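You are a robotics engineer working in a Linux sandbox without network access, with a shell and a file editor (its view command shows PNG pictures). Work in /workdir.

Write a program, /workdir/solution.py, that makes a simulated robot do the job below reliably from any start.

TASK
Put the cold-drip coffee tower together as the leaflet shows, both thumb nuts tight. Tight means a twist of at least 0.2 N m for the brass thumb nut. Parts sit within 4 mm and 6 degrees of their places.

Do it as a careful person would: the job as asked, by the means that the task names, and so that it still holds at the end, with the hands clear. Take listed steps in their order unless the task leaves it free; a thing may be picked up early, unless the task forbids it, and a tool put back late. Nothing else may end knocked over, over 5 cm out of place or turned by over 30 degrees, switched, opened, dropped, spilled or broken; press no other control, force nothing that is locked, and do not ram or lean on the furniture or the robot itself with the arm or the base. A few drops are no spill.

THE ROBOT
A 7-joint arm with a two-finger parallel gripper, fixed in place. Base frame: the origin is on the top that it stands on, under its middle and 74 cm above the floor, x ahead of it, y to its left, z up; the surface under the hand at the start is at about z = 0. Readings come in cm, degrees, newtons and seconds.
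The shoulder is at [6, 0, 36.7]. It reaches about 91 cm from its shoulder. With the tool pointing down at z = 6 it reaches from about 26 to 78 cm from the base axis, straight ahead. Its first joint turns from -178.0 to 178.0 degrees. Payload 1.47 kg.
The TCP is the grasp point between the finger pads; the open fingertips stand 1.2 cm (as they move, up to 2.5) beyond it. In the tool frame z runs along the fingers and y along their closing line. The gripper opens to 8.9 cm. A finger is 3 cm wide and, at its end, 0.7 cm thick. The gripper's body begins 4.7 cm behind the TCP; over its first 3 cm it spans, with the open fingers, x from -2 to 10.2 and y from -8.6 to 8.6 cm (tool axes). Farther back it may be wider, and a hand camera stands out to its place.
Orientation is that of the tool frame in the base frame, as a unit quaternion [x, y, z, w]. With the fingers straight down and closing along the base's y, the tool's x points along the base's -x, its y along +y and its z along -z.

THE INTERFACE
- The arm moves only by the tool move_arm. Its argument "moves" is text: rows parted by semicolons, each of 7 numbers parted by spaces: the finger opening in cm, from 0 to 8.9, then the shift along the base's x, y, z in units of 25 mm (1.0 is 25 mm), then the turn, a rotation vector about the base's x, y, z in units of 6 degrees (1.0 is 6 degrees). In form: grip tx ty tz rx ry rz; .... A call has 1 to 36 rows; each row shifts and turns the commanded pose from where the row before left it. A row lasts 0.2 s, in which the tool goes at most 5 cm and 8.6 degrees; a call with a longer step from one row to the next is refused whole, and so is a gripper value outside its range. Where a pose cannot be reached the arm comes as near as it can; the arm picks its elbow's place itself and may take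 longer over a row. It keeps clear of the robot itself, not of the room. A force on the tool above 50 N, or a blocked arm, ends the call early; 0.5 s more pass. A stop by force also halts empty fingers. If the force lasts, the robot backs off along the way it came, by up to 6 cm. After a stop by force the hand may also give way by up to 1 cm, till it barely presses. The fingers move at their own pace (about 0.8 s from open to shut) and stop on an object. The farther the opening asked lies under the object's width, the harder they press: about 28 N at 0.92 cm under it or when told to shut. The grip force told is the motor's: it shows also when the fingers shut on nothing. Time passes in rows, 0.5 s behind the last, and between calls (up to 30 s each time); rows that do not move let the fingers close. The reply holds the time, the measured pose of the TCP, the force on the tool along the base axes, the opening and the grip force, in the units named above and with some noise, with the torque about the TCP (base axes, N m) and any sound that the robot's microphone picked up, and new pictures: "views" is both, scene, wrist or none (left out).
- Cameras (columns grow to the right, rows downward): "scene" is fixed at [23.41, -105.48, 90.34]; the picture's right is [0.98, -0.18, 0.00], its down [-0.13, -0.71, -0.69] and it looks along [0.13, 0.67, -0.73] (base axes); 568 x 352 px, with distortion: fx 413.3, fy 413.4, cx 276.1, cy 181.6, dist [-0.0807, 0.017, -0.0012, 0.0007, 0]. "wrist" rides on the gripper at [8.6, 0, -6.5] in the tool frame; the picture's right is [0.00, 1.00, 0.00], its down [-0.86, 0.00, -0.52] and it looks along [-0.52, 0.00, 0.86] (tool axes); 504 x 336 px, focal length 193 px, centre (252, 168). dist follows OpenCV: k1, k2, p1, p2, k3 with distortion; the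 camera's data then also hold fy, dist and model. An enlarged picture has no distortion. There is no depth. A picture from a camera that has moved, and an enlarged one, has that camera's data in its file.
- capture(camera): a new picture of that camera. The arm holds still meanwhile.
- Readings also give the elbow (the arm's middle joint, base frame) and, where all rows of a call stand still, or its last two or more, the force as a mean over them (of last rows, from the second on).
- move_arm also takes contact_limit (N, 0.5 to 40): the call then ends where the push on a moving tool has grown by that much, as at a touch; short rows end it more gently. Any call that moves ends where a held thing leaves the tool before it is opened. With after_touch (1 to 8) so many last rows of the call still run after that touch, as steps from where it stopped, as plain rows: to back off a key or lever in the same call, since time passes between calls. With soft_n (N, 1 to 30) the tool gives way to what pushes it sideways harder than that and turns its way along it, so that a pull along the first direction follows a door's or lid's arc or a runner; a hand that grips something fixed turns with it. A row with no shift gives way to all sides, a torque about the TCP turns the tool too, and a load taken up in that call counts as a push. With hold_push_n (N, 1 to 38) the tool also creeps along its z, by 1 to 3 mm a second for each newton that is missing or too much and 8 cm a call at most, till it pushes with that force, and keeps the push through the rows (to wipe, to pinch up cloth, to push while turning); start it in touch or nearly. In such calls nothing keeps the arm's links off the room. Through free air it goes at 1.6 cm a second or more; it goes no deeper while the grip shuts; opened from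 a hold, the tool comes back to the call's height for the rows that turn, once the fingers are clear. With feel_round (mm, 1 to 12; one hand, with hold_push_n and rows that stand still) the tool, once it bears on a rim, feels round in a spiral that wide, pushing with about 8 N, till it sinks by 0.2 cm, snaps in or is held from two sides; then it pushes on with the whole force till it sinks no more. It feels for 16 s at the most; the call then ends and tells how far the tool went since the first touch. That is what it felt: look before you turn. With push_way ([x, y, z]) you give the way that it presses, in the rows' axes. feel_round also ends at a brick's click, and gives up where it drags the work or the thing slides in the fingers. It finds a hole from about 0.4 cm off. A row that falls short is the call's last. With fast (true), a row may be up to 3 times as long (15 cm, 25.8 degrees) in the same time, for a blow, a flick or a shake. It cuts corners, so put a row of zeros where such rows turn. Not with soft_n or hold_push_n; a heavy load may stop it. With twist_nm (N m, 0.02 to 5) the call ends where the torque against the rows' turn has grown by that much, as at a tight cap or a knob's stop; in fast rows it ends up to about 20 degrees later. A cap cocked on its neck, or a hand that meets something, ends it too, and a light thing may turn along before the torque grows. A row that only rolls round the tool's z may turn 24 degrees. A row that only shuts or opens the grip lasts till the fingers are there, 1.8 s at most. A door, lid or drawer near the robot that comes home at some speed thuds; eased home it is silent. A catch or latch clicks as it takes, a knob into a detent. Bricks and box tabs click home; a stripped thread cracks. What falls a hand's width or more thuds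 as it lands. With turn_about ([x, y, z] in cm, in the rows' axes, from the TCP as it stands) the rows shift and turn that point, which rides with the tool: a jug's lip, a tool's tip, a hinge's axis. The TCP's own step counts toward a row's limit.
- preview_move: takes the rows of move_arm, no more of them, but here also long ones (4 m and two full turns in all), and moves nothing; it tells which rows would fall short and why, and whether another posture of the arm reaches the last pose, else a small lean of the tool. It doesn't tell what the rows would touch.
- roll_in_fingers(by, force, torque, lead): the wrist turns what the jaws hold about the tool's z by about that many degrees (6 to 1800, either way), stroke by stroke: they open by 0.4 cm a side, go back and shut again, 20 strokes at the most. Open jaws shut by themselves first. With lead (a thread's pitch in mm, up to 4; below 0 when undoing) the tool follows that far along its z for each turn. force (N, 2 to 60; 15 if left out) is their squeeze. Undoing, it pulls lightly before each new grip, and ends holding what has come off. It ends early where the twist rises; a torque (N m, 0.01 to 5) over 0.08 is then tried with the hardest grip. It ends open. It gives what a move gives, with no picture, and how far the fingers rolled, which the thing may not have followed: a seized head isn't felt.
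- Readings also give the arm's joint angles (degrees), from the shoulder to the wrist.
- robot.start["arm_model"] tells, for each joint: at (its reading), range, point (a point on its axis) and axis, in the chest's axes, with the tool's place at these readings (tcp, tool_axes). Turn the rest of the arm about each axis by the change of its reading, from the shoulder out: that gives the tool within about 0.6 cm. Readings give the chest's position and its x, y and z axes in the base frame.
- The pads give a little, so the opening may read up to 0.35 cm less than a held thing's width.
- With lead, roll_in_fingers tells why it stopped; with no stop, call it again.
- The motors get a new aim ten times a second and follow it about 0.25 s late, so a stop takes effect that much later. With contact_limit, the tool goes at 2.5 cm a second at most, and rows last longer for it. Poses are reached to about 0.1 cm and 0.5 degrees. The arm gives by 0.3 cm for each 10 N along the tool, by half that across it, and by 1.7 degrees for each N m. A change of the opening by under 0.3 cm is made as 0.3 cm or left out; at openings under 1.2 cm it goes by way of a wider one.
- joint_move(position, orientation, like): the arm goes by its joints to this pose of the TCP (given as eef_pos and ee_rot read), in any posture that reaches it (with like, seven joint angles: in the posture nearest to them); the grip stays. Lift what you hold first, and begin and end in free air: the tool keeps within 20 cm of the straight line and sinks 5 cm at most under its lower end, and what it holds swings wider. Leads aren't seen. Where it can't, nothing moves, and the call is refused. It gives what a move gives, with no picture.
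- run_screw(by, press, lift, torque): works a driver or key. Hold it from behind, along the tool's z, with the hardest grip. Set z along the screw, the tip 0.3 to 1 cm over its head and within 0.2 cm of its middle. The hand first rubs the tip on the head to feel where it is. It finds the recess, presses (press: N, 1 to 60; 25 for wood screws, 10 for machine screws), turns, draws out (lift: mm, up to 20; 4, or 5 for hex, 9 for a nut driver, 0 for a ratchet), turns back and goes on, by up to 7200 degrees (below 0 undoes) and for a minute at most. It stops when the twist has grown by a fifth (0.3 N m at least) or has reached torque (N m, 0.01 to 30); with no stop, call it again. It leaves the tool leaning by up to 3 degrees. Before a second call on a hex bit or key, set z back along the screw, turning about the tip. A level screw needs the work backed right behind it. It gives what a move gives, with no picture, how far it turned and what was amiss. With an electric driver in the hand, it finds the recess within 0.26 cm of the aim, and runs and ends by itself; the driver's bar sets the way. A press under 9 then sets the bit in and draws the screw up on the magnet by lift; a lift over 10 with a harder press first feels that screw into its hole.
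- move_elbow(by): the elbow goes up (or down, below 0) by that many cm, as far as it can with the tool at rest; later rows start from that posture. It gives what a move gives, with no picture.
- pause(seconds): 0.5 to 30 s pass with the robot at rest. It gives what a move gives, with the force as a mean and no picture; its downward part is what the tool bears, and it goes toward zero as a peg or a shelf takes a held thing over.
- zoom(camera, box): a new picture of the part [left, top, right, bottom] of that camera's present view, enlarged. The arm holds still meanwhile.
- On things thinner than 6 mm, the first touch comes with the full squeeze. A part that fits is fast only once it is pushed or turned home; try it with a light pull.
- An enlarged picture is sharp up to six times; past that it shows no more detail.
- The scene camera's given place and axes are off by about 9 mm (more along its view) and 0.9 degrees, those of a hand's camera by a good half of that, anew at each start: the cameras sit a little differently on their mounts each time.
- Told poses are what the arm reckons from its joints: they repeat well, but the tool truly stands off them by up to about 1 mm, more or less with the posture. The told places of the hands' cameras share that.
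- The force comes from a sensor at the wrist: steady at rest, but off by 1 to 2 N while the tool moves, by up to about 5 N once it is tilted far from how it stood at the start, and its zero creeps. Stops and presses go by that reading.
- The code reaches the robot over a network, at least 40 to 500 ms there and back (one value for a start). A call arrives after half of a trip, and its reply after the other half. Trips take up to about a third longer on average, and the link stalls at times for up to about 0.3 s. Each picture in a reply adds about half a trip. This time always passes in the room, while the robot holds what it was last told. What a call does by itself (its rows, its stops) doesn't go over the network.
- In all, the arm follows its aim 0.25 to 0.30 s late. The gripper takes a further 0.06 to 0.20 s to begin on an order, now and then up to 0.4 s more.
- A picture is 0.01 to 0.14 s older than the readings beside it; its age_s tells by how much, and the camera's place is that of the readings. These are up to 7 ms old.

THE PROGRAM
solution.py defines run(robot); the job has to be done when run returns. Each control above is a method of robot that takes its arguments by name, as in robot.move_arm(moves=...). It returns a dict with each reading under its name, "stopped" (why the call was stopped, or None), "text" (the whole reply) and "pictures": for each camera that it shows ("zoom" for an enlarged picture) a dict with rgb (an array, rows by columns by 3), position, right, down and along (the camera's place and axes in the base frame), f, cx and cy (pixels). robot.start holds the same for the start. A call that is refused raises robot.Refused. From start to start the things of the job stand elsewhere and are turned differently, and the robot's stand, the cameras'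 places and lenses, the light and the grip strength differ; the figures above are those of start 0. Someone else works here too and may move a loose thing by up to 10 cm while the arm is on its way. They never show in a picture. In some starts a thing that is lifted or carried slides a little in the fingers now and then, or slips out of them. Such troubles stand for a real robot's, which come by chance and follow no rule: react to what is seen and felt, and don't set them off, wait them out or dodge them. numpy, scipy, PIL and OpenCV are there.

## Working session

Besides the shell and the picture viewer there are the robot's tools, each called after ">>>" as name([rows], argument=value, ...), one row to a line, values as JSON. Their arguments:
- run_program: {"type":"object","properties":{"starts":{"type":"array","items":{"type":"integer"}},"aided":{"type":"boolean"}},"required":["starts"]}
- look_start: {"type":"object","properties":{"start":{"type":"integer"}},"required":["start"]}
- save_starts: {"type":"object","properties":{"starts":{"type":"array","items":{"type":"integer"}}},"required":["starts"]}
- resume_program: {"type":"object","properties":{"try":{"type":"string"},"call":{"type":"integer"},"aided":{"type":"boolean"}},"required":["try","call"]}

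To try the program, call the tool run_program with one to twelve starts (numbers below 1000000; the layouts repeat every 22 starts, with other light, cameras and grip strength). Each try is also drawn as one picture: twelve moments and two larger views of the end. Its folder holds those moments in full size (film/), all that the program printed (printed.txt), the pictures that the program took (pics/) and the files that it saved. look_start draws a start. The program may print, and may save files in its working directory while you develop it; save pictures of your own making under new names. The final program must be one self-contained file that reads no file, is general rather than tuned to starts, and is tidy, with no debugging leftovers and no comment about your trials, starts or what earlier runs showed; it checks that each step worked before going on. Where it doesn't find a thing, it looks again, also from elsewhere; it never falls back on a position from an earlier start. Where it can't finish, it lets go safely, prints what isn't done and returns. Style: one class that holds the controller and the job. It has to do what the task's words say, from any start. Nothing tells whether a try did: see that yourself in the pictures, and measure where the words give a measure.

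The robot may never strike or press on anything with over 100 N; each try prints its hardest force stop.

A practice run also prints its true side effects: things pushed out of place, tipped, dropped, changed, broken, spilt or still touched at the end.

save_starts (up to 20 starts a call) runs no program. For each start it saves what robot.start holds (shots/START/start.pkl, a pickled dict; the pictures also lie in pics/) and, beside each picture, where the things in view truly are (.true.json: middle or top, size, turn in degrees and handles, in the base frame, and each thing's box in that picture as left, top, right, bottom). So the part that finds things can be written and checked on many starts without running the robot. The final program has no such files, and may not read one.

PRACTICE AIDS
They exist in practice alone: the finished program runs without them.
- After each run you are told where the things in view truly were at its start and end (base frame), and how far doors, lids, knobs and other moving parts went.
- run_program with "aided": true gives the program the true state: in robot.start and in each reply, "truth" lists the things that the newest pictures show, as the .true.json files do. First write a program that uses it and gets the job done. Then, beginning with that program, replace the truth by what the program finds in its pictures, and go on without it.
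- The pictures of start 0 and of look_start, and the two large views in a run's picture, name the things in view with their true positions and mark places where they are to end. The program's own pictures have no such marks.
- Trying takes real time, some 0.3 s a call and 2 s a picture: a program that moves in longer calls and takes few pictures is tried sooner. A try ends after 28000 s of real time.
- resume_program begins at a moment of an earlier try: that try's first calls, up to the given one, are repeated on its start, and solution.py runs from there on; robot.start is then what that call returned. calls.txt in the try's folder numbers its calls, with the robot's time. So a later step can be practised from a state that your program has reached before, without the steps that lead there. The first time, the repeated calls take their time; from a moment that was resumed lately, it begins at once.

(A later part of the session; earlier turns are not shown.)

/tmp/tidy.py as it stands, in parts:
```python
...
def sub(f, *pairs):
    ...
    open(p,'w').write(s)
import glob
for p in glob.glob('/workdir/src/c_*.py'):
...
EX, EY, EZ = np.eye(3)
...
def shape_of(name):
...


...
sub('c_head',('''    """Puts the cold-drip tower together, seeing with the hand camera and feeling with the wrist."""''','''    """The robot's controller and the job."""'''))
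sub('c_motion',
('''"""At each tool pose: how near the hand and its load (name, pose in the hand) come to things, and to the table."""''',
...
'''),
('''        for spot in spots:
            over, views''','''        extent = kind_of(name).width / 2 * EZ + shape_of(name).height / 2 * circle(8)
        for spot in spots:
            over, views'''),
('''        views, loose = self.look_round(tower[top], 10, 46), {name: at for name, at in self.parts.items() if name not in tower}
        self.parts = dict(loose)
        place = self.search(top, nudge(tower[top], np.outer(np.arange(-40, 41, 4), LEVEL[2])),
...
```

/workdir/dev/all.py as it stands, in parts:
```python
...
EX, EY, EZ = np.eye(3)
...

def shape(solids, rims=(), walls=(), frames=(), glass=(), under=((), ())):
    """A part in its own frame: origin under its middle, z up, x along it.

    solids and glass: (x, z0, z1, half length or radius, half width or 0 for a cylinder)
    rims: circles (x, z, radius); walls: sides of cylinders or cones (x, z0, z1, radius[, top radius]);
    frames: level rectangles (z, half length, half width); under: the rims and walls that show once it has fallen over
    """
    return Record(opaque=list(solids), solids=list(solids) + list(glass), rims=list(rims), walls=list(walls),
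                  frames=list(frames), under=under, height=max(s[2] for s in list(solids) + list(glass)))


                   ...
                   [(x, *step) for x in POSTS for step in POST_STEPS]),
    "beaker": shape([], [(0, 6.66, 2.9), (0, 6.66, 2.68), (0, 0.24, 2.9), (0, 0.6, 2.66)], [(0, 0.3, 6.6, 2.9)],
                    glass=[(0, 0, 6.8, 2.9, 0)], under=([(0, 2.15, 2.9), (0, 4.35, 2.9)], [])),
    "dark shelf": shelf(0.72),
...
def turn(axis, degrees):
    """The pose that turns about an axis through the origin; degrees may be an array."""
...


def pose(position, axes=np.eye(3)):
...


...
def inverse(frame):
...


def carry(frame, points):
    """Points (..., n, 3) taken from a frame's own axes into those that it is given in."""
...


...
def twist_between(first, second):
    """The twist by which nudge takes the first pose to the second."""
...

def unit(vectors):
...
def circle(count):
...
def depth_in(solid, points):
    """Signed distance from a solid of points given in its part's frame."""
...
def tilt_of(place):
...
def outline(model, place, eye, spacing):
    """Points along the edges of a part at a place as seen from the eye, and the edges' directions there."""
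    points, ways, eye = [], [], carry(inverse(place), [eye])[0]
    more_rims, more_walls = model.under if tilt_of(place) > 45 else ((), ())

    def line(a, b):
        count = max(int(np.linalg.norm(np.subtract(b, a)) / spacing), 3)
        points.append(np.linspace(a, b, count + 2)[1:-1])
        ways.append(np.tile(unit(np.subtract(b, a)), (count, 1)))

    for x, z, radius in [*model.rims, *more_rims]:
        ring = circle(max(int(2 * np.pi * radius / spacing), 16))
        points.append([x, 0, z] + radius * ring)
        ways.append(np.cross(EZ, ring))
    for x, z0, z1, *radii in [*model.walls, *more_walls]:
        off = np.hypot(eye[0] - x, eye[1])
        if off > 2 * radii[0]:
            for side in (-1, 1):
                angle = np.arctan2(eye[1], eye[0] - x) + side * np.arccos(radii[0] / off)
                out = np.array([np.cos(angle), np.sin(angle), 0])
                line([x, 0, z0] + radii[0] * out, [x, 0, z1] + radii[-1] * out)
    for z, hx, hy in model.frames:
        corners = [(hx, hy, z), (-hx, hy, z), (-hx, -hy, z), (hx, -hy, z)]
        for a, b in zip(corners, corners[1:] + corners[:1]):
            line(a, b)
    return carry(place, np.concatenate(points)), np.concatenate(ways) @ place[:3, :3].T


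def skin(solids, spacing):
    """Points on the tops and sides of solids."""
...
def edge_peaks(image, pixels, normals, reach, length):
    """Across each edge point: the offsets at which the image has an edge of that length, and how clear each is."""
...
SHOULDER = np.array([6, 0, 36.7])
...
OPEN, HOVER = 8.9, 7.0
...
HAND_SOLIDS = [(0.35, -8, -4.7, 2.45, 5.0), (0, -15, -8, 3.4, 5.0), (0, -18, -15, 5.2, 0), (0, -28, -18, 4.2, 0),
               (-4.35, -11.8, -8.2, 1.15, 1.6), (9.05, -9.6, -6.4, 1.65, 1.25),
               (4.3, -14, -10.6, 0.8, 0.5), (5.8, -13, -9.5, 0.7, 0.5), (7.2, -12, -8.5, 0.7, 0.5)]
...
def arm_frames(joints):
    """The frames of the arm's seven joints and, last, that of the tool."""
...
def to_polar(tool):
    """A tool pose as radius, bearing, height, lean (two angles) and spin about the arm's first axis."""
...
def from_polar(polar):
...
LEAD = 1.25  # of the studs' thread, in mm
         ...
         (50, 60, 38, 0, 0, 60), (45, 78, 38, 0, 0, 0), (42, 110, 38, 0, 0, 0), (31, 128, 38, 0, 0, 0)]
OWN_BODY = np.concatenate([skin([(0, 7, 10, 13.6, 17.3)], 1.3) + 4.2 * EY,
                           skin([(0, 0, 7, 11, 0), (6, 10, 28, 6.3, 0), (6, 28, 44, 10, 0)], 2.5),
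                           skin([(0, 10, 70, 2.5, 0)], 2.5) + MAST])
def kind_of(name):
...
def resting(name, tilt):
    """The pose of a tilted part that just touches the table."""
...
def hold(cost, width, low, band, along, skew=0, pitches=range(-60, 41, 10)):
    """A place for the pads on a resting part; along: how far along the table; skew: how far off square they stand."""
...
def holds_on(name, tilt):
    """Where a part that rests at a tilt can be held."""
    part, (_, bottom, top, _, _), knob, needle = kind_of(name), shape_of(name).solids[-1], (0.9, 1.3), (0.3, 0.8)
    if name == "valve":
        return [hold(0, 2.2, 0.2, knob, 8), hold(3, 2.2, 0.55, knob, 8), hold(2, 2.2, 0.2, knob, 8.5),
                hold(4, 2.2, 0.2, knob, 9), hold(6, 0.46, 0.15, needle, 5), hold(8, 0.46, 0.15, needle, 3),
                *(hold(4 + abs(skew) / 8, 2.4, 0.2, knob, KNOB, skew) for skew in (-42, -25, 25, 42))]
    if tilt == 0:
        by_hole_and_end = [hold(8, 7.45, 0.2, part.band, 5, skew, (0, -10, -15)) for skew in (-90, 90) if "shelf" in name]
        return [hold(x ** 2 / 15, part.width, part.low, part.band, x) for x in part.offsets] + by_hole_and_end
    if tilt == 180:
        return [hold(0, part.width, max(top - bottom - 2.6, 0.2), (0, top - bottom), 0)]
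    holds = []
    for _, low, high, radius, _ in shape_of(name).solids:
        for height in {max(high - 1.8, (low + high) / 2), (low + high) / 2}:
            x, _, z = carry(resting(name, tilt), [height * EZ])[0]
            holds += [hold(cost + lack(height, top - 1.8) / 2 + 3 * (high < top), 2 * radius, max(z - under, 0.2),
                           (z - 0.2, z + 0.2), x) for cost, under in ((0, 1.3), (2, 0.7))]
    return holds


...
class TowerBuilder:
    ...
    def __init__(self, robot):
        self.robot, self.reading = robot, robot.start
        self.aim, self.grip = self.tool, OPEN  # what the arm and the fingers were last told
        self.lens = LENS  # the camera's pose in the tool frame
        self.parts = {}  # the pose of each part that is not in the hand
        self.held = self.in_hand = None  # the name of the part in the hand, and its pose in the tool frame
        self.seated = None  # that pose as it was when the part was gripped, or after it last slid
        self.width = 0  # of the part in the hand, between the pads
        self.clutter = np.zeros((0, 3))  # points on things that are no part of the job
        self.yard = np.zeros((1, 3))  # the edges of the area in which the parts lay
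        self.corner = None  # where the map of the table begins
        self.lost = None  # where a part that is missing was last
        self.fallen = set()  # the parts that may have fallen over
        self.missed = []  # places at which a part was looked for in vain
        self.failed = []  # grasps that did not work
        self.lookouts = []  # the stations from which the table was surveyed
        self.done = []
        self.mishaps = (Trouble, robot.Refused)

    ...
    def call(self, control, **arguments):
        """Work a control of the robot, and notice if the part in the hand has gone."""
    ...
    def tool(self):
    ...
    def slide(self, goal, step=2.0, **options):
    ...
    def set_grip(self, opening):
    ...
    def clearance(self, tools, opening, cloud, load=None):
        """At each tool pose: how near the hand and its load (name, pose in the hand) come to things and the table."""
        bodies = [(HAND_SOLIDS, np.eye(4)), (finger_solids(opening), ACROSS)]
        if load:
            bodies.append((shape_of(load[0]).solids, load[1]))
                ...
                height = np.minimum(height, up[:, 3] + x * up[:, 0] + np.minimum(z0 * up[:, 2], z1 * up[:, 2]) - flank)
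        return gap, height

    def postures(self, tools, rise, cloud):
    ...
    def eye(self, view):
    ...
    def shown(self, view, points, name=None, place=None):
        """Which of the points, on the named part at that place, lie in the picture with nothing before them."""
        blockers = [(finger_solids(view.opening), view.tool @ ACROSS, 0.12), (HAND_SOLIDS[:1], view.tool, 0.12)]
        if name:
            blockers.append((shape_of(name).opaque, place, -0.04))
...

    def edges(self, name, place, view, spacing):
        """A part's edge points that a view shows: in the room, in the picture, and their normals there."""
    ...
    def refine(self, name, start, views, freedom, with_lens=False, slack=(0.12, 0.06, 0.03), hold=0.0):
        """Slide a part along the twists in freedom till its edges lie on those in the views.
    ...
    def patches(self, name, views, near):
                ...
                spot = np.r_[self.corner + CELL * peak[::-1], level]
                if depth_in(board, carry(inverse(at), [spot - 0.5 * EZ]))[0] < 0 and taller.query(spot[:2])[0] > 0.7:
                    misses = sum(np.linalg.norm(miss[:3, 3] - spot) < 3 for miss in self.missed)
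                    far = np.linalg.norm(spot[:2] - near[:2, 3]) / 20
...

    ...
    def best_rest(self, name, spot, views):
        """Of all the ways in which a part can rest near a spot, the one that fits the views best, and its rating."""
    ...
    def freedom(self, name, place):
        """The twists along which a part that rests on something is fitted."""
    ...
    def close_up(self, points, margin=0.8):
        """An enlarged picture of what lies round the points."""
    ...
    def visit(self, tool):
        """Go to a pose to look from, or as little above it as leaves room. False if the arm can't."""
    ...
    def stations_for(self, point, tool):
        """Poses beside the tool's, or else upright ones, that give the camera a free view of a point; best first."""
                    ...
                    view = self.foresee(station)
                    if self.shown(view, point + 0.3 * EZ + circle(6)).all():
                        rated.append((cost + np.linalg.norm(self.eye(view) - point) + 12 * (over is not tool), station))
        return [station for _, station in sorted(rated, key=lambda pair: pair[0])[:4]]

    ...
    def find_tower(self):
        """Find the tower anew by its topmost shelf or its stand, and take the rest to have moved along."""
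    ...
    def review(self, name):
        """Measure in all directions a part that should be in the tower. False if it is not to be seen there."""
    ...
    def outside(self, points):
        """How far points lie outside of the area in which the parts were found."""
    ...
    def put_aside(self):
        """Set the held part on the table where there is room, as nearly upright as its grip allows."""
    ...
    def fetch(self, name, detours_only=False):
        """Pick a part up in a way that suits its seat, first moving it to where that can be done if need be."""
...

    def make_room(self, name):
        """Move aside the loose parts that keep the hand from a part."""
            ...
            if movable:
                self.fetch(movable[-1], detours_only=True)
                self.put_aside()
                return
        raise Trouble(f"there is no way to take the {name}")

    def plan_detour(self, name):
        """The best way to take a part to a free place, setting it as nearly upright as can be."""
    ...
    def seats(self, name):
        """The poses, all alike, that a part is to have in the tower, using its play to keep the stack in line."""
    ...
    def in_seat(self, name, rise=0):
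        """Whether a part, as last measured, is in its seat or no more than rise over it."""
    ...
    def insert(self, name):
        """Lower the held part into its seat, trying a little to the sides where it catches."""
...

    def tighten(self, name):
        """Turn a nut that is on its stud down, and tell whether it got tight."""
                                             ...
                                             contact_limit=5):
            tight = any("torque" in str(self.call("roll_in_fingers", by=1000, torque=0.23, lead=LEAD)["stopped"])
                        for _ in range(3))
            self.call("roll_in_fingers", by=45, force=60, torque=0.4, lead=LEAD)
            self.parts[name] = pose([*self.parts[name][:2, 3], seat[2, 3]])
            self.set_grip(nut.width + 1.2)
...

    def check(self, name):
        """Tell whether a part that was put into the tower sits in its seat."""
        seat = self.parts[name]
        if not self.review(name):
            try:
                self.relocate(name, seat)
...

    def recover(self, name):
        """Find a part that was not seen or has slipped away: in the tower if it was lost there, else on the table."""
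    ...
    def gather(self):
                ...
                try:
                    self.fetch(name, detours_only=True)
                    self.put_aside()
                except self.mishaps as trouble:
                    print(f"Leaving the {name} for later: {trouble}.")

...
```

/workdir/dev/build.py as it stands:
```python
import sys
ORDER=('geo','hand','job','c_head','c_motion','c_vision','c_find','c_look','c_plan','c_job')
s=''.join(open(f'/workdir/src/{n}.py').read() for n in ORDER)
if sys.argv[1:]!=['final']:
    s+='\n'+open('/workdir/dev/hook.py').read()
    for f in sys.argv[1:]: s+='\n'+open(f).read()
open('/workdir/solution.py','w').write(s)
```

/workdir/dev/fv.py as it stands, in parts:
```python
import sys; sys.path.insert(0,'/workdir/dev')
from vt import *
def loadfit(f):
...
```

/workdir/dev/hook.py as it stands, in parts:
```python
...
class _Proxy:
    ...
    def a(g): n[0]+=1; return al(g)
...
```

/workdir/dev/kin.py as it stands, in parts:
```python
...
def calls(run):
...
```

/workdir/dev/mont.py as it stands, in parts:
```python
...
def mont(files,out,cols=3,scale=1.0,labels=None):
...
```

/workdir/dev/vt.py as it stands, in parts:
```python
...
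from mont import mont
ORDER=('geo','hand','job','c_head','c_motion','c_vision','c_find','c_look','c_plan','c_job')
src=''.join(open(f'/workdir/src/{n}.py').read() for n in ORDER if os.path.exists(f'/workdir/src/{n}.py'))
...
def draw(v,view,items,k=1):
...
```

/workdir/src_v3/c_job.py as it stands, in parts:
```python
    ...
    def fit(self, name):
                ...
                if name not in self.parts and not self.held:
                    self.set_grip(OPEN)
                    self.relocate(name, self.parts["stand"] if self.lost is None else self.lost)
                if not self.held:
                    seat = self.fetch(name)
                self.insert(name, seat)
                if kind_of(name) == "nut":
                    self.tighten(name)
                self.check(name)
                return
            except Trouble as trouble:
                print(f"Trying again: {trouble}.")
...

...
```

```bash
cd /workdir; cat > /tmp/r2.py <<'E'
import sys; sys.path.insert(0,'/workdir/dev')
from fv import *
import collections
fs=[f'/workdir/runs/037_start31/rest_{n:04d}_beaker.pkl' for n in (121,165,589,818)]+glob.glob('/workdir/runs/037_start26/rest_*beaker*')+[f'/workdir/runs/037_start31/fit/{n:04d}_beaker.pkl' for n in (825,830,838,843,864,869)]
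acc=collections.defaultdict(list)
for f in fs:
    v,d=loadfit(f)
    if tilt_of(d.place)<45: print('upright',f); continue
    for w in d.views:
        pl,sh=v.refine('beaker',d.place,[w],v.freedom('beaker',d.place),slack=(.5,.25,.12,.06,.03))
        P,px,nr=v.edges('beaker',pl,w,.2); sc=w.f/carry(inverse(w.tool@v.lens),P)[:,2]; sp=np.maximum(.04*sc,.6)
        off,cl=edge_peaks(w.image,px,nr,np.ceil(2.5*sp.max()),max(3,.22*np.median(sc)))
        fo=np.minimum(2*(cl*np.exp(-.5*(off/sp[:,None])**2)).max(axis=1),1)
        L=carry(inverse(pl),P); e=carry(inverse(pl),[v.eye(w)])[0]; r=np.hypot(*L[:,:2].T)
        near=((e-L)[:,:2]*L[:,:2]).sum(1)>0
        for l,rr,n,ff in zip(L,r,near,fo):
            z=round(l[2],2); key=(z,round(rr,2),'near' if n else 'far','fromtop' if e[2]>6.7 else 'frombot' if e[2]<0 else 'side') if z in(6.66,.24,.6,2.15,4.35) else 'wall'
            acc[key].append(ff)
        print(f[-22:],round(sh,2),np.round(twist_between(d.place,pl),1),np.round(e,0))
for k in sorted(acc,key=str): print(k,len(acc[k]),round(np.mean(acc[k]),2))
E
python3 /tmp/r2.py
```

```text
1/rest_0121_beaker.pkl 0.58 [ 0.  0.  0.  0. -0. -0.] [-15.   2.   3.]
1/rest_0121_beaker.pkl 0.59 [ 0.  -0.   0.   0.  -0.  -0.1] [-11.   8.  -7.]
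1/rest_0121_beaker.pkl 0.41 [ 0.   0.9  0.   0.  -0.  -3.4] [-11.   9.  13.]
1/rest_0165_beaker.pkl 0.58 [ 0.  0.  0. -0. -0. -0.] [-15.   2.   2.]
1/rest_0165_beaker.pkl 0.6 [-0. -0.  0. -0. -0. -0.] [-11.   7.  -9.]
1/rest_0165_beaker.pkl 0.26 [-0.8  0.   0.  -0.  -0.  -3.8] [-11.  11.  11.]
1/rest_0589_beaker.pkl 0.6 [ 0.   0.   0.  -0.   0.  -0.1] [-15.   3.   2.]
1/rest_0589_beaker.pkl 0.58 [ 0.  -0.   0.  -0.   0.  -0.2] [-11.   7.  -8.]
1/rest_0589_beaker.pkl 0.18 [-0.6 -0.4  0.   0.  -0.   7.4] [-11.   9.  13.]
1/rest_0818_beaker.pkl 0.57 [ 0. -0.  0.  0.  0. -0.] [-11.   1.   3.]
1/rest_0818_beaker.pkl 0.57 [-0.  0.  0. -0.  0. -0.] [-12.   1.   3.]
1/rest_0818_beaker.pkl 0.6 [ 0.  -0.   0.   0.  -0.   0.1] [-12.  -9.  -7.]
upright /workdir/runs/037_start26/rest_0108_beaker.pkl
31/fit/0825_beaker.pkl 0.6 [-0. -0.  0.  0. -0.  0.] [-16.  -6.   1.]
31/fit/0830_beaker.pkl 0.54 [-0.  0.  0. -0.  0.  0.] [-9. -6.  1.]
31/fit/0838_beaker.pkl 0.57 [ 0.   0.   0.  -0.   0.  -0.5] [-12.  -3.  14.]
31/fit/0843_beaker.pkl 0.46 [-0.  -0.   0.   0.   0.   0.3] [-5. -3. 14.]
31/fit/0864_beaker.pkl 0.56 [ 0.  0.  0.  0.  0. -0.] [-12.  -3.  14.]
31/fit/0869_beaker.pkl 0.47 [ 0.1  0.1  0.  -0.  -0.  -1.6] [-5. -3. 14.]
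(np.float64(0.24), np.float64(2.9), 'far', 'frombot') 206 0.9
(np.float64(0.24), np.float64(2.9), 'far', 'fromtop') 380 0.2
(np.float64(0.24), np.float64(2.9), 'far', 'side') 363 0.48
(np.float64(0.24), np.float64(2.9), 'near', 'frombot') 158 0.74
(np.float64(0.24), np.float64(2.9), 'near', 'fromtop') 257 0.57
(np.float64(0.24), np.float64(2.9), 'near', 'side') 274 0.86
(np.float64(0.6), np.float64(2.66), 'far', 'frombot') 187 0.18
(np.float64(0.6), np.float64(2.66), 'far', 'fromtop') 344 0.16
(np.float64(0.6), np.float64(2.66), 'far', 'side') 329 0.19
(np.float64(0.6), np.float64(2.66), 'near', 'frombot') 145 0.32
(np.float64(0.6), np.float64(2.66), 'near', 'fromtop') 237 0.31
(np.float64(0.6), np.float64(2.66), 'near', 'side') 252 0.26
(np.float64(2.15), np.float64(2.9), 'far', 'frombot') 206 0.78
(np.float64(2.15), np.float64(2.9), 'far', 'fromtop') 380 0.45
(np.float64(2.15), np.float64(2.9), 'far', 'side') 363 0.74
(np.float64(2.15), np.float64(2.9), 'near', 'frombot') 158 0.99
(np.float64(2.15), np.float64(2.9), 'near', 'fromtop') 257 0.54
(np.float64(2.15), np.float64(2.9), 'near', 'side') 274 0.93
(np.float64(4.35), np.float64(2.9), 'far', 'frombot') 206 0.73
(np.float64(4.35), np.float64(2.9), 'far', 'fromtop') 380 0.56
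(np.float64(4.35), np.float64(2.9), 'far', 'side') 356 0.67
(np.float64(4.35), np.float64(2.9), 'near', 'frombot') 158 0.95
(np.float64(4.35), np.float64(2.9), 'near', 'fromtop') 257 0.77
(np.float64(4.35), np.float64(2.9), 'near', 'side') 267 0.97
(np.float64(6.66), np.float64(2.68), 'far', 'frombot') 188 0.24
(np.float64(6.66), np.float64(2.68), 'far', 'fromtop') 291 0.22
(np.float64(6.66), np.float64(2.68), 'far', 'side') 321 0.55
(np.float64(6.66), np.float64(2.68), 'near', 'frombot') 120 0.25
(np.float64(6.66), np.float64(2.68), 'near', 'fromtop') 223 0.48
(np.float64(6.66), np.float64(2.68), 'near', 'side') 247 0.15
(np.float64(6.66), np.float64(2.9), 'far', 'frombot') 206 0.38
(np.float64(6.66), np.float64(2.9), 'far', 'fromtop') 318 0.8
(np.float64(6.66), np.float64(2.9), 'far', 'side') 349 0.52
(np.float64(6.66), np.float64(2.9), 'near', 'frombot') 119 0.99
(np.float64(6.66), np.float64(2.9), 'near', 'fromtop') 240 0.66
(np.float64(6.66), np.float64(2.9), 'near', 'side') 258 0.97
wall 970 0.89
```

```bash
cd /workdir; cat > /tmp/r1.py <<'E'
import sys; sys.path.insert(0,'/workdir/dev')
from fv import *
ims=[];lab=[]
for f in sys.argv[1:]:
    v,d=loadfit('/workdir/runs/'+f)
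    for w in d.views: ims.append(draw(v,w,[(d.name,d.place),('filter',v.parts['filter']),('stand',v.parts['stand'])],1.5)); lab.append(f[-20:]); print(np.round(w.tool[:3,3],1),w.opening,np.round(d.place[:3,3],1))
mont(ims,'/workdir/v/a.png',3,0.5,lab)
E
rm -f v/a.png; python3 /tmp/r1.py 037_start31/rest_0165_beaker.pkl 037_start31/rest_0589_beaker.pkl; sed -n '/^1[12][0-9] /p' runs/037_start31/raw.txt | sed -n 3,14p | sed -e "s/'position.*'like'//; s/'orientation[^]]*\]//" | cut -c1-60,150-420
```

```text
[50.4 40.2 12. ] 4.64 [54.  45.5  2.9]
[48.2 51.6  8. ] 4.64 [54.  45.5  2.9]
[61.6 36.9  8.1] 4.64 [54.  45.5  2.9]
[51.9 39.6 12.1] 4.64 [54.9 44.7  2.9]
[49.9 51.1  8. ] 4.64 [54.9 44.7  2.9]
[62.9 36.   8. ] 4.64 [54.9 44.7  2.9]
112 capture {'camera': 'wrist'} {} 
113 joint_move {: [42.68015085844084, 39.99202731037249, 0.0ef_pos': [50.04, 40.63, 11.96], 'contact_force': [0.0, 0.0, -0.1], 'moment': [0.0, 0.01, 0.0], 'gripper_width': 4.64, 'gripper_force': 0.1, 'joint angles': [42.0, 40.0, 0.8, 95.7, -0.8, 44.3, 0.6]} 
114 pause {'seconds': 0.5} {'time': 213.4, 'eef_pos': [50.05per_width': 4.64, 'gripper_force': 0.1, 'joint angles': [42.0, 40.0, 0.8, 95.7, -0.8, 44.3, 0.6]} 
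115 zoom {'camera': 'wrist', 'box': [111, 0, 375, 176]} {} 
116 joint_move {: [51.30523556007137, 57.39719114510456, 0.0s': [47.7, 52.01, 7.93], 'contact_force': [-0.5, -0.2, -0.4], 'moment': [0.03, -0.07, 0.0], 'gripper_width': 4.64, 'gripper_force': 0.1, 'joint angles': [50.2, 57.4, 1.6, 71.3, -1.8, 51.3, 9.6]} 
117 pause {'seconds': 0.5} {'time': 216.8, 'eef_pos': [47.73width': 4.64, 'gripper_force': 0.1, 'joint angles': [50.2, 57.3, 1.6, 71.4, -1.8, 51.2, 9.6]} 
118 zoom {'camera': 'wrist', 'box': [271, 102, 502, 256]} {}
119 joint_move {: [34.05506615681031, 57.39719114510453, 0.0pos': [61.34, 37.32, 8.04], 'contact_force': [-0.2, 0.0, -0.1], 'moment': [0.01, -0.03, 0.01], 'gripper_width': 4.64, 'gripper_force': 0.2, 'joint angles': [33.1, 57.5, 1.3, 71.1, -1.4, 51.4, -7.8]} 
120 pause {'seconds': 0.5} {'time': 220.2, 'eef_pos': [61.32er_width': 4.64, 'gripper_force': 0.1, 'joint angles': [33.2, 57.5, 1.3, 71.1, -1.4, 51.4, -7.8]} 
121 zoom {'camera': 'wrist', 'box': [0, 107, 228, 259]} {} 
122 joint_move {: [34.08453456170676, 60.39750730594915, 0.0_pos': [62.61, 38.28, 9.01], 'contact_force': [-0.5, 0.1, -0.2], 'moment': [-0.01, -0.07, 0.0], 'gripper_width': 4.64, 'gripper_force': 0.1, 'joint angles': [33.1, 60.4, 1.7, 64.0, -1.8, 55.6, -89.3]} 
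123 pause {'seconds': 0.5} {'time': 228.2, 'eef_pos': [62.6,_width': 4.64, 'gripper_force': 0.0, 'joint angles': [33.1, 60.4, 1.7, 64.0, -1.8, 55.6, -89.2]} 
```

View /workdir/v/a.png

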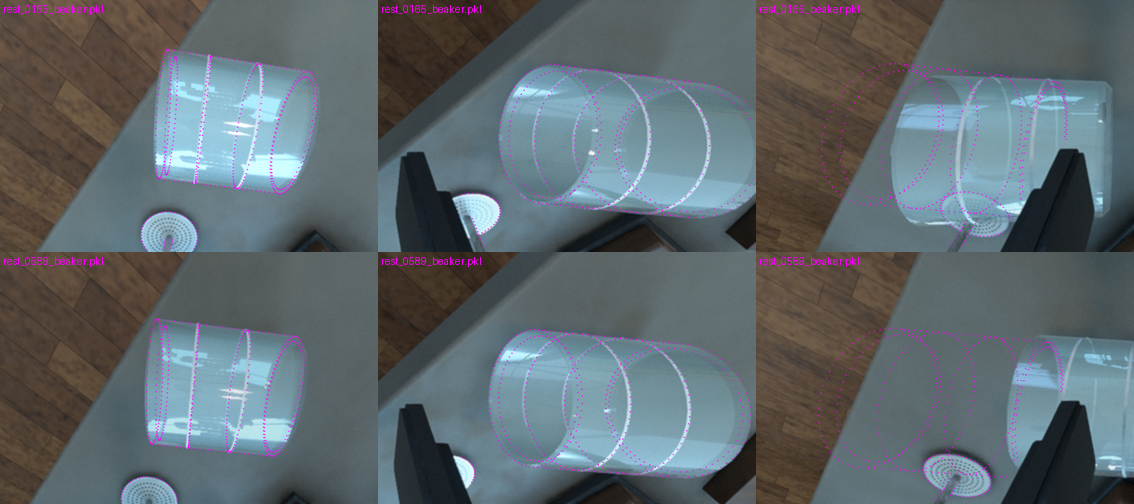

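```bash
cd /workdir; N=200 W=150 dev/sum.sh 037_start38 | tail -n +60 | grep -v "reach FAILED\|q-\?0.[0-2]" | head -30; ls runs/037_start38/film | tail -5; python3 - <<'E'
from PIL import Image
im=Image.open('/workdir/runs/037_start38/film.png'); im.crop((0,600,1280,1000)).save('/workdir/v/b.png')
E
```

```text
789 TROUBLE the tank was not found [18 36 10]
854 TROUBLE the tank was not found [1 31 38]
866 patches [53 37 0] [44 30 0] [44 20 0]
911 patches [20 67 0] [-8 43 0] [23 33 0]
989 patches [-9 13 0] [31 21 0] [30 30 0]
1022 TROUBLE the tank was not found [23 36 10]
1087 TROUBLE the tank was not found [1 31 38]
1099 patches [-5 34 0] [17 15 0] [4 44 0]
1138 patches [24 45 0] [-7 31 0] [33 -19 0]
1166   stopped: joint_move the force on the tool passed its limit at 64 N (the readings are from  [26.46, -16.49, 8.67]
1167 TROUBLE the arm was stopped on its way [26 -16 10]
1167 TROUBLE the tank could not be fitted [26 -16 10]
1168   stopped: joint_move the force on the tool passed its limit at 50 N (the readings are from  [26.3, -16.6, 11.51]
1169 TROUBLE the arm was stopped on its way [26 -17 13]
1169 END ['beaker', 'dark shelf', 'cup', 'filter', 'pale shelf', 'nut 1', 'nut 2'] t 2058.0
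07_1053s.png
08_1231s.png
09_1438s.png
10_1770s.png
11_2058s.png
```

View /workdir/v/b.png

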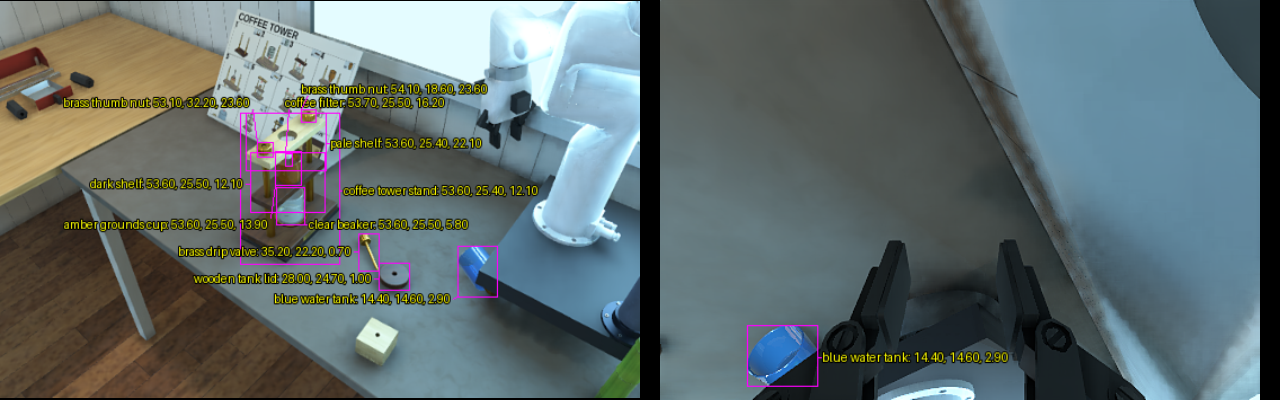

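```bash
cd /workdir; cat > /tmp/r3.py <<'E'
import sys; sys.path.insert(0,'/workdir/dev')
from fv import *
v,d=loadfit('/workdir/runs/037_start38/patch_0478_tank.pkl')
v.reading={'gripper_width':8.88,'eef_pos':[30,20,30],'ee_rot':[0,1,0,0],'joint angles':[30,0,0,120,0,60,0]}
print('outside',v.outside(np.array([[14.4,14.6,0],[33,-19,0],[26,-16,0]])))
best=None
for yaw in range(-60,61,20):
    v.parts['tank']=pose([14.4,14.6,0])@turn(EZ,yaw)@pose([-4.6,0,0])@resting('tank',90)
    t=time.time(); p=v.plan_detour('tank'); print(yaw,round(p.cost,1),np.round(to_polar(p.tool)) if np.isfinite(p.cost) else '',round(time.time()-t))
del v.parts['tank']
pl,r=v.best_rest('tank',np.array([16,15,0.]),d.views); print(np.round(pl,2),r)
E
python3 /tmp/r3.py
```

```text
outside [ 2.26870889 23.88015714 20.60082946]
-60 inf  30
-40 18.1 [18. 50.  4. 32. 32. 80.] 2
-20 2.7 [ 18.  50.   4.  12.  29. 105.] 1
0 0.8 [ 19.  52.   4.  11.  36. 121.] 1
20 3.2 [ 19.  53.   4.  35.  14. 154.] 1
40 14.2 [ 19.  54.   4.  39.  34. 180.] 2
60 inf  28
[[-0.   -0.04 -1.   22.47]
 [ 0.   -1.    0.04 13.99]
 [-1.    0.    0.    2.9 ]
 [ 0.    0.    0.    1.  ]] 0.17751424314952952
```

```bash
cd /workdir; cp -r src src_bak8; grep -oh "'stopped': '[^']*'" runs/03[3-7]*/raw.txt | sed 's/[0-9.]\+/N/g' | sort | uniq -c | sort -rn | cut -c1-220 | head; cat /tmp/tidy.py | head -12
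cat > /tmp/e1.py <<'E'
exec(open('/tmp/tidy.py').read().split('import glob')[0])
sub('geo',('def shape(solids, rims=(), walls=(), frames=(), glass=(), under=((), ())):','def shape(solids, rims=(), walls=(), frames=(), glass=(), over=(), under=((), ())):'),
('''    frames: level rectangles (z, half length, half width); under: the rims and walls that show once it has fallen over
''','''    frames: level rectangles (z, half length, half width);
    over: further rims that show only while it stands; under: the rims and walls that show once it has fallen over
'''),
('frames=list(frames), under=under, height','frames=list(frames), over=over, under=under, height'),
('''shape([], [(0, 6.66, 2.9), (0, 6.66, 2.68), (0, 0.24, 2.9), (0, 0.6, 2.66)], [(0, 0.3, 6.6, 2.9)],
                    glass=[(0, 0, 6.8, 2.9, 0)], under=''','''shape([], [(0, 6.66, 2.9), (0, 0.24, 2.9)], [(0, 0.3, 6.6, 2.9)], glass=[(0, 0, 6.8, 2.9, 0)],
                    over=[(0, 6.66, 2.68), (0, 0.6, 2.66)], under='''),
('if tilt_of(place) > 45 else ((), ())','if tilt_of(place) > 45 else (model.over, ())'))
sub('job',('''        by_hole_and_end = [hold(8, 7.45, 0.2, part.band, 5, skew, (0, -10, -15)) for skew in (-90, 90) if "shelf" in name]
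        return [hold(x ** 2 / 15, part.width, part.low, part.band, x) for x in part.offsets] + by_hole_and_end
''','''        hole_and_end = [hold(8, 7.45, 0.2, part.band, 5, skew, (0, -10, -15)) for skew in (-90, 90) if "shelf" in name]
        return [hold(x ** 2 / 15, part.width, part.low, part.band, x) for x in part.offsets] + hole_and_end
'''),
('''OWN_BODY = np.concatenate([skin([(0, 7, 10, 13.6, 17.3)], 1.3) + 4.2 * EY,
''','''PLATE = Record(solids=[(0, 7, 10, 13.6, 17.3)], place=pose(4.2 * EY))  # the robot stands on it
OWN_BODY = np.concatenate([carry(PLATE.place, skin(PLATE.solids, 1.3)),
'''))
sub('c_head',('''        self.fallen = set()''','''        self.floor = 0  # how high such a part may stand, anywhere on the table, while it is looked for
        self.fallen = set()'''))
sub('c_motion',('        return gap, height\n','        return gap, height - self.floor\n'))
sub('c_vision',('''(HAND_SOLIDS[:1], view.tool, 0.12)]
''','''(HAND_SOLIDS[:1], view.tool, 0.12),
                    (PLATE.solids, PLATE.place, 0)]
'''))
sub('c_find',('''                if depth_in(board, carry(inverse(at), [spot - 0.5 * EZ]))[0] < 0 and taller.query(spot[:2])[0] > 0.7:
''','''                if (depth_in(board, carry(inverse(at), [spot - 0.5 * EZ]))[0] < 0 and taller.query(spot[:2])[0] > 0.7
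                        and self.outside(spot) < 14):
'''))
sub('c_look',('''                    if self.shown(view, point + 0.3 * EZ + circle(6)).all():
''','''                    if self.shown(view, point + 0.3 * EZ + circle(6)).all() and self.outside(station[:3, 3]) < 17:
'''),
('''        for spot in spots:
            over, views = from_polar([*to_polar(pose(spot))[:2], spot[2] + 8, 0, 0, 0]), []
            for station in self.stations_for(spot, over):
                if len(views) < 3 and self.visit(station):
                    views.append(self.close_up(spot + extent, 2.5))
            place, rating''','''        self.set_grip(OPEN)
        for spot in spots:
            (radius, bearing), views, self.floor = to_polar(pose(spot))[:2], [], shape_of(name).height
            try:
                for station in self.stations_for(spot, from_polar([max(radius, 34), bearing, spot[2] + 8, 0, 0, 0])):
                    if len(views) < 3 and self.visit(station):
                        views.append(self.close_up(spot + extent, 2.5))
            finally:
                self.floor = 0
            place, rating'''))
sub('c_job',('''                self.fetch(movable[-1], detours_only=True)
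                self.put_aside()
                return
''','''                return self.move_aside(movable[-1])
'''),
('''    def make_room(self, name):''','''    def move_aside(self, name):
        """Take a part to a free place; if it slips away meanwhile, find out where it has got to."""
        try:
            self.fetch(name, detours_only=True)
            self.put_aside()
        finally:
            if name not in (*self.parts, self.held):
                self.recover(name)

    def make_room(self, name):'''),
('''                    self.fetch(name, detours_only=True)
                    self.put_aside()
                except''','''                    self.move_aside(name)
                except'''),
('''            tight = any("torque" in str(self.call("roll_in_fingers", by=1000, torque=0.23, lead=LEAD)["stopped"])
                        for _ in range(3))
            self.call("roll_in_fingers", by=45, force=60, torque=0.4, lead=LEAD)
''','''            tight = any(self.stroke(name, tool, 90, torque=0.23) for _ in range(32))
            self.stroke(name, tool, 45, force=60, torque=0.4)
'''),
('''    def tighten(self, name):''','''    def stroke(self, name, tool, by, **options):
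        """Give a nut a part of a turn, and tell whether the torque was reached.

        The stroke is short and evenly about the tool's planned heading, as the elbow swings along with the wrist.
        """
        self.set_grip(kind_of(name).width + 1.2)
        self.slide(pose([*self.parts[name][:2, 3], self.aim[2, 3]], tool[:3, :3]) @ turn(EZ, -by / 2))
        return "torque" in str(self.call("roll_in_fingers", by=by, lead=LEAD, **options)["stopped"])

    def tighten(self, name):'''),
('''        """Tell whether a part that was put into the tower sits in its seat."""
        seat = self.parts[name]
        if not self.review(name):
''','''        """Tell whether a part that was put into the tower sits in its seat, minding that the tower may have moved."""
        if self.review(name) and self.in_seat(name):
            return True
        self.find_tower()
        seat = self.parts[name] = self.seats(name)[0]
        if not self.review(name):
'''))
E
python3 /tmp/e1.py; awk 'length>120' src/*.py
cat > /tmp/r2.py <<'E'
import sys; sys.path.insert(0,'/workdir/dev')
from fv import *
fs=[f'/workdir/runs/037_start31/rest_{n:04d}_beaker.pkl' for n in (121,165,589,818)]+[f'/workdir/runs/037_start31/fit/{n:04d}_beaker.pkl' for n in (825,830,838,843,864,869)]
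for f in fs:
    v,d=loadfit(f); vs=d.views[:2] if 'rest' in f and '818' not in f else d.views
    o=[]
    for P in (d.place,d.place@pose([0,0,6.85])@turn(EX,180)):
        pl,sh=v.refine('beaker',P,vs,v.freedom('beaker',P),slack=(.25,.12,.06,.04)); o.append(round(sh,2))
    print(f[-22:],o, (lambda r:(round(r[1],2),np.round(twist_between(d.place,r[0]),1)))(v.best_rest('beaker',d.spot,vs)) if 'rest' in f else '')
for f in sorted(glob.glob('/workdir/runs/037_start31/rest_*'))[1:12]:
    v,d=loadfit(f); print(round(v.best_rest('beaker',d.spot,d.views)[1],2),end=' ')
E
python3 /tmp/r2.py
```

```text
     48 'stopped': 'the twist at the wrist rose to the torque asked for'
     16 'stopped': 'the arm was blocked (forearm on something outside); the commanded pose is now the measured one'
     12 'stopped': 'stopped in row N: the held thing left the tool; the commanded pose is now the measured one'
      4 'stopped': 'the held thing left the tool; the commanded pose is now the measured one'
      4 'stopped': 'the arm has no room for the strokes'
      3 'stopped': 'the force on the tool passed its limit at N N (the readings are from after the stop); the commanded pose is now the measured one'
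import re
def sub(f, *pairs):
    p=f'/workdir/src/{f}.py'; s=open(p).read()
    for a,b in pairs:
        assert s.count(a)==1,(f,a,s.count(a))
        s=s.replace(a,b)
    open(p,'w').write(s)
import glob
for p in glob.glob('/workdir/src/c_*.py'):
    s=open(p).read()
    s=re.sub(r'grid\(\(EX, ([^()]+?)\), \(EY, \1\)\)', r'level_grid(\1)', s)
    open(p,'w').write(s)
1/rest_0121_beaker.pkl [0.8, 0.6] (np.float64(0.8), array([ 0. ,  0. , -0. ,  0. , -0. , -0.1]))
1/rest_0165_beaker.pkl [0.8, 0.59] (np.float64(0.8), array([ 0.,  0.,  0., -0., -0., -0.]))
1/rest_0589_beaker.pkl [0.8, 0.61] (np.float64(0.8), array([ 0. ,  0. ,  0. , -0. ,  0. , -0.2]))
1/rest_0818_beaker.pkl [0.78, 0.59] (np.float64(0.78), array([ 0., -0.,  0., -0., -0.,  0.]))
31/fit/0825_beaker.pkl [0.8, 0.63] 
31/fit/0830_beaker.pkl [0.71, 0.58] 
31/fit/0838_beaker.pkl [0.76, 0.64] 
31/fit/0843_beaker.pkl [0.64, 0.56] 
31/fit/0864_beaker.pkl [0.75, 0.64] 
31/fit/0869_beaker.pkl [0.65, 0.55] 
0.15 0.17 0.62 0.2 0.19 0.14 0.23 0.17 0.18 0.24 0.27 
```

```bash
cd /workdir; python3 dev/build.py; python3 dev/undefined.py; cat > dev/rs.sh <<'E'
#!/bin/bash
# rs.sh RUN CKGLOB: point dev/resume at a checkpoint and tell the call number
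f=$(ls /workdir/runs/$1/ck_*$2.pkl | head -1); echo $f > /workdir/dev/resume; n=$(basename $f | cut -d_ -f2)
echo $f; grep "^\[$n .*=====" /workdir/runs/$1/log.txt; echo "refused before: $(awk -v n=$n '/REFUSED/{gsub(/\[/,"",$1); if ($1+0<=n) c++} END{print c+0}' /workdir/runs/$1/log.txt)"; grep -E "^ *($((n-2))|$((n-1))|$n)\b" /workdir/runs/$1/calls.txt | cut -c1-90
E
chmod +x dev/rs.sh; dev/rs.sh 037_start36 nut2
```

```text
undefined set()
unused top {'run'}
unused methods set()
unknown self. set()
/workdir/runs/037_start36/ck_331_nut2.pkl
[331 1205s] ===== nut 2 t 649.1
refused before: 1
329 649.1 s pause
330 649.2 s zoom
331 651.5 s move_arm
```

>>> resume_program(try="037_start36", call=330)

```text
start 36: the program ran to its end; ended at 1023 s after 237 calls; force stops 0; side effects: none; picture: runs/038_start36/film.png
truly, at the start (base frame, cm): coffee tower stand middle [39.5, -3.7, 12.1], turned 172.0 degrees; clear beaker middle [61.1, -13.4, 3.4], turned 125.0 degrees; dark shelf middle [54.8, -23.7, 0.7], turned -43.0 degrees; amber grounds cup middle [66.2, -4.4, 3.7], turned -134.0 degrees; coffee filter middle [76.2, -10.8, 3.0], turned 82.0 degrees; pale shelf middle [22.0, 14.7, 0.7], turned 135.0 degrees; blue water tank middle [25.3, 23.4, 4.6], turned 52.0 degrees; wooden tank lid middle [34.4, 15.4, 1.0], turned 19.0 degrees; brass drip valve middle [48.9, 9.6, 0.7], turned 15.0 degrees; brass thumb nut middle [73.9, -19.1, 0.8], turned -104.0 degrees; brass thumb nut middle [60.0, 1.4, 0.8], turned 51.0 degrees; wooden valve holder middle [36.3, 26.4, 2.0], turned 140.0 degrees
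truly, at the end (base frame, cm): coffee tower stand middle [39.4, -3.8, 12.1], turned 172.0 degrees; clear beaker middle [39.4, -3.8, 5.8], turned 153.0 degrees; dark shelf middle [39.5, -3.8, 12.1], turned -8.0 degrees; amber grounds cup middle [39.5, -3.7, 13.9], turned -106.0 degrees; pale shelf middle [39.4, -3.8, 22.1], turned -8.0 degrees; blue water tank middle [39.5, -3.7, 24.8], turned 1.0 degrees; wooden tank lid middle [39.6, -3.7, 29.7], turned -1.0 degrees; brass drip valve middle [39.6, -3.7, 27.9], turned -71.0 degrees; brass thumb nut middle [58.3, -9.3, 0.8], turned -132.0 degrees
The tower is together and both nuts are tight.
```

```bash
cd /workdir; N=60 W=150 dev/sum.sh 038_start36; python3 - <<'E'
from PIL import Image
im=Image.open('/workdir/runs/038_start36/film.png'); im.save('/workdir/v/b.png')
E
```

```text
## 038_start36
331=nut2 90.0 90.0 90.0 90.0 90.0 90.0 90.0 90.0 90.0 90.0 90.0 90.0 90.0 90.0 90.0 90.0 90.0 90.0 90.0 90.0 90.0 90.0 90.0 90.0 10.0T 45.0 450=tank 486=lid 526=valve 
526 choose_grasp valve cost 9.6 5s pick [45 7 3 9 13 96] w2.2 grip [-2.0 -0.0 8.6]
568 END ['beaker', 'dark shelf', 'cup', 'filter', 'pale shelf', 'nut 1', 'nut 2', 'tank', 'lid', 'valve'] t 1023.4
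```

View /workdir/v/b.png

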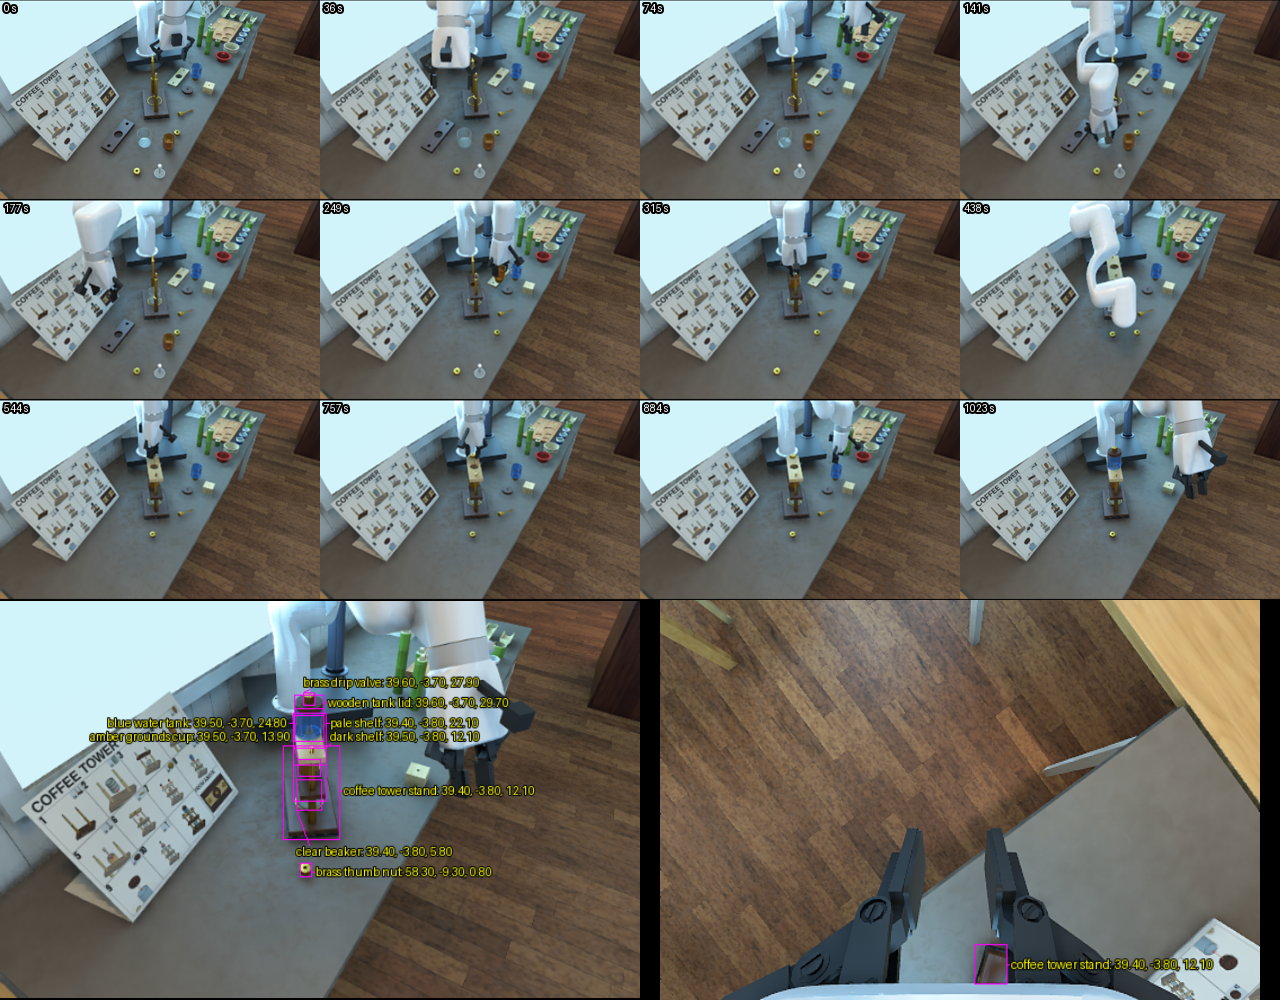

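```bash
cd /workdir; cat > dev/t_roll.py <<'E'
import re,sys,ast,glob
for d in sorted(glob.glob(f'/workdir/runs/{sys.argv[1]}*')):
    prev=None; seqs=[]; last=-99
    for l in open(d+'/raw.txt'):
        m=re.match(r"(\d+) (\w+) .*'time': ([\d.]+), 'eef_pos': (\[[^]]*\]).*'joint angles': (\[[^]]*\])",l)
        if not m: continue
        j=[round(v) for v in ast.literal_eval(m.group(5))]
        if m.group(2)=='roll_in_fingers':
            if int(m.group(1))>last+6: seqs.append([])
            last=int(m.group(1)); seqs[-1].append((prev,j,ast.literal_eval(m.group(4)),m.group(3)))
        prev=j
    for s in seqs: print(d[-11:],len(s),s[0][0],'>',s[0][1],'..',s[-3][0] if len(s)>2 else '','>',s[-3][1] if len(s)>2 else '','z',s[0][2][2],s[-1][2][2],'t',round(float(s[-1][3])-float(s[0][3])))
E
python3 dev/t_roll.py 038; dev/rs.sh 037_start32 nut1
```

```text
038_start36 26 [16, -40, -22, 160, -16, 59, -42] > [-7, -38, 1, 160, 1, 57, 34] .. [7, -38, -13, 161, -10, 56, -47] > [-12, -37, 6, 161, 4, 56, 31] z 26.46 25.76 t 322
/workdir/runs/037_start32/ck_237_nut1.pkl
[237 823s] ===== nut 1 t 422.5
refused before: 0
235 421.0 s move_arm
236 422.5 s pause
237 422.9 s zoom
```

```bash
cd /workdir; cat dev/t_plan.py | head -40; python3 - <<'E'
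import sys; sys.path.insert(0,'/workdir/dev')
from vt import *
for j in ([16.7,-39.8,-22.4,159.7,-16.7,59.3,59.4],[6.8,-41.6,-11.7,155.2,-8.3,66,-2.8],[-6,-36,0,160,0,56,0],[-12,-37,6,161,4,56,31]):
    F=arm_frames(np.array(j,float)); e,w=((F[k][:3,3]-SHOULDER)[:2] for k in(3,5)); u=unit(w)
    print(np.round(F[3][:3,3],1),'back',round(-e@u,1),'side',round(u[0]*e[1]-u[1]*e[0],1),'link end',np.round(carry(F[3],[(0,-6.5,0)])[0],1))
E
```

```text
import sys; sys.path.insert(0,'/workdir/dev')
from vt import *
_f=lambda a,d=0:'['+' '.join(f'{v:.{d}f}' for v in np.ravel(a))+']'
def setup(s):
    if not s.isdigit():
        tr,st,views=pickle.load(open(f'/workdir/runs/{s}/survey.pkl','rb')); v=new(); v.__dict__.update(st)
        cl=pickle.load(open(f'/tmp/cl_{s}.pkl','rb')); sh=v.find_leaflet(cl[cl[:,2]>5]); known=cKDTree(np.concatenate([v.obstacles(),OWN_BODY])[:,:2])
        v.clutter=np.r_[cl,sh[known.query(sh[:,:2])[0]>3.5]]; return v
    v=new(); th=json.load(open(f'/workdir/shots/{s}/pics/000_scene.true.json'))['things']; v.parts=truth_of(th)
    if v.parts['valve'][2,2]<.2: v.parts['valve'][2,3]=0.15
    v.yard=ConvexHull(v.obstacles()[:,:2]).equations
    return v
def show(r): return f'{r.cost:.1f} '+(f'pick {_f(to_polar(r.tool))} w{r.grip.width} grip {_f(r.grip.pose[:3,3],1)}' if np.isfinite(r.cost) else '')
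def aside(v,n,d):
    v.held,v.width,v.in_hand=n,d.grip.width,inverse(d.grip.pose); P=v.parts.pop(n); v.parts[n]=v.rank_places(v.free_places(n,P,releases_of(n)[0]),(0,7))[0]; v.held=None
if __name__=='__main__':
  for s in sys.argv[1:]:
    v=setup(s); out=[]; t0=time.time()
    loose=dict(v.parts); barred=[]
    for n in STEPS:
        if n in loose and (c:=v.plan_detour(n).cost)>15: barred.append((n,c))
        v.parts[n]=v.seats(n)[0]
    v.parts=loose; t1=time.time()
    for n,c in barred:
        d=v.plan_detour(n); out.append(f'  GATHER {n} later {c:.1f} now '+show(d))
        if d.cost<c-5: aside(v,n,d)
    for n in STEPS:
        if n not in v.parts: out.append('  no '+n); v.parts[n]=v.seats(n)[0]; continue
        for k in range(2):
            r=v.choose_grasp(n,v.seats(n),rises_of(n)); tag=''
            if r.cost>=12 and k==0:
                d=v.plan_detour(n)
                if r.cost>d.cost+6: tag=f'DETOUR({r.cost:.0f})'; r=d
            if r.cost>7 or k or tag: out.append(f'  {n} {tag} '+show(r))
            if not tag: break
            aside(v,n,r)
        v.parts[n]=v.seats(n)[0]
    print('start',s,round(t1-t0),round(time.time()-t1),'s'+''.join('\n'+o for o in out),flush=True)
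[-7.8 -6.2 62.3] back 12.3 side -8.8 link end [ -7.9 -12.5  60.7]
[-9.4 -2.9 62. ] back 14.7 side -5.4 link end [-9.6 -9.3 61.1]
[-6.9  1.4 63.5] back 13.0 side 0.0 link end [-7.6 -5.1 63.5]
[-7.1  3.3 63.2] back 13.3 side 2.3 link end [-7.9 -3.1 63.7]
```

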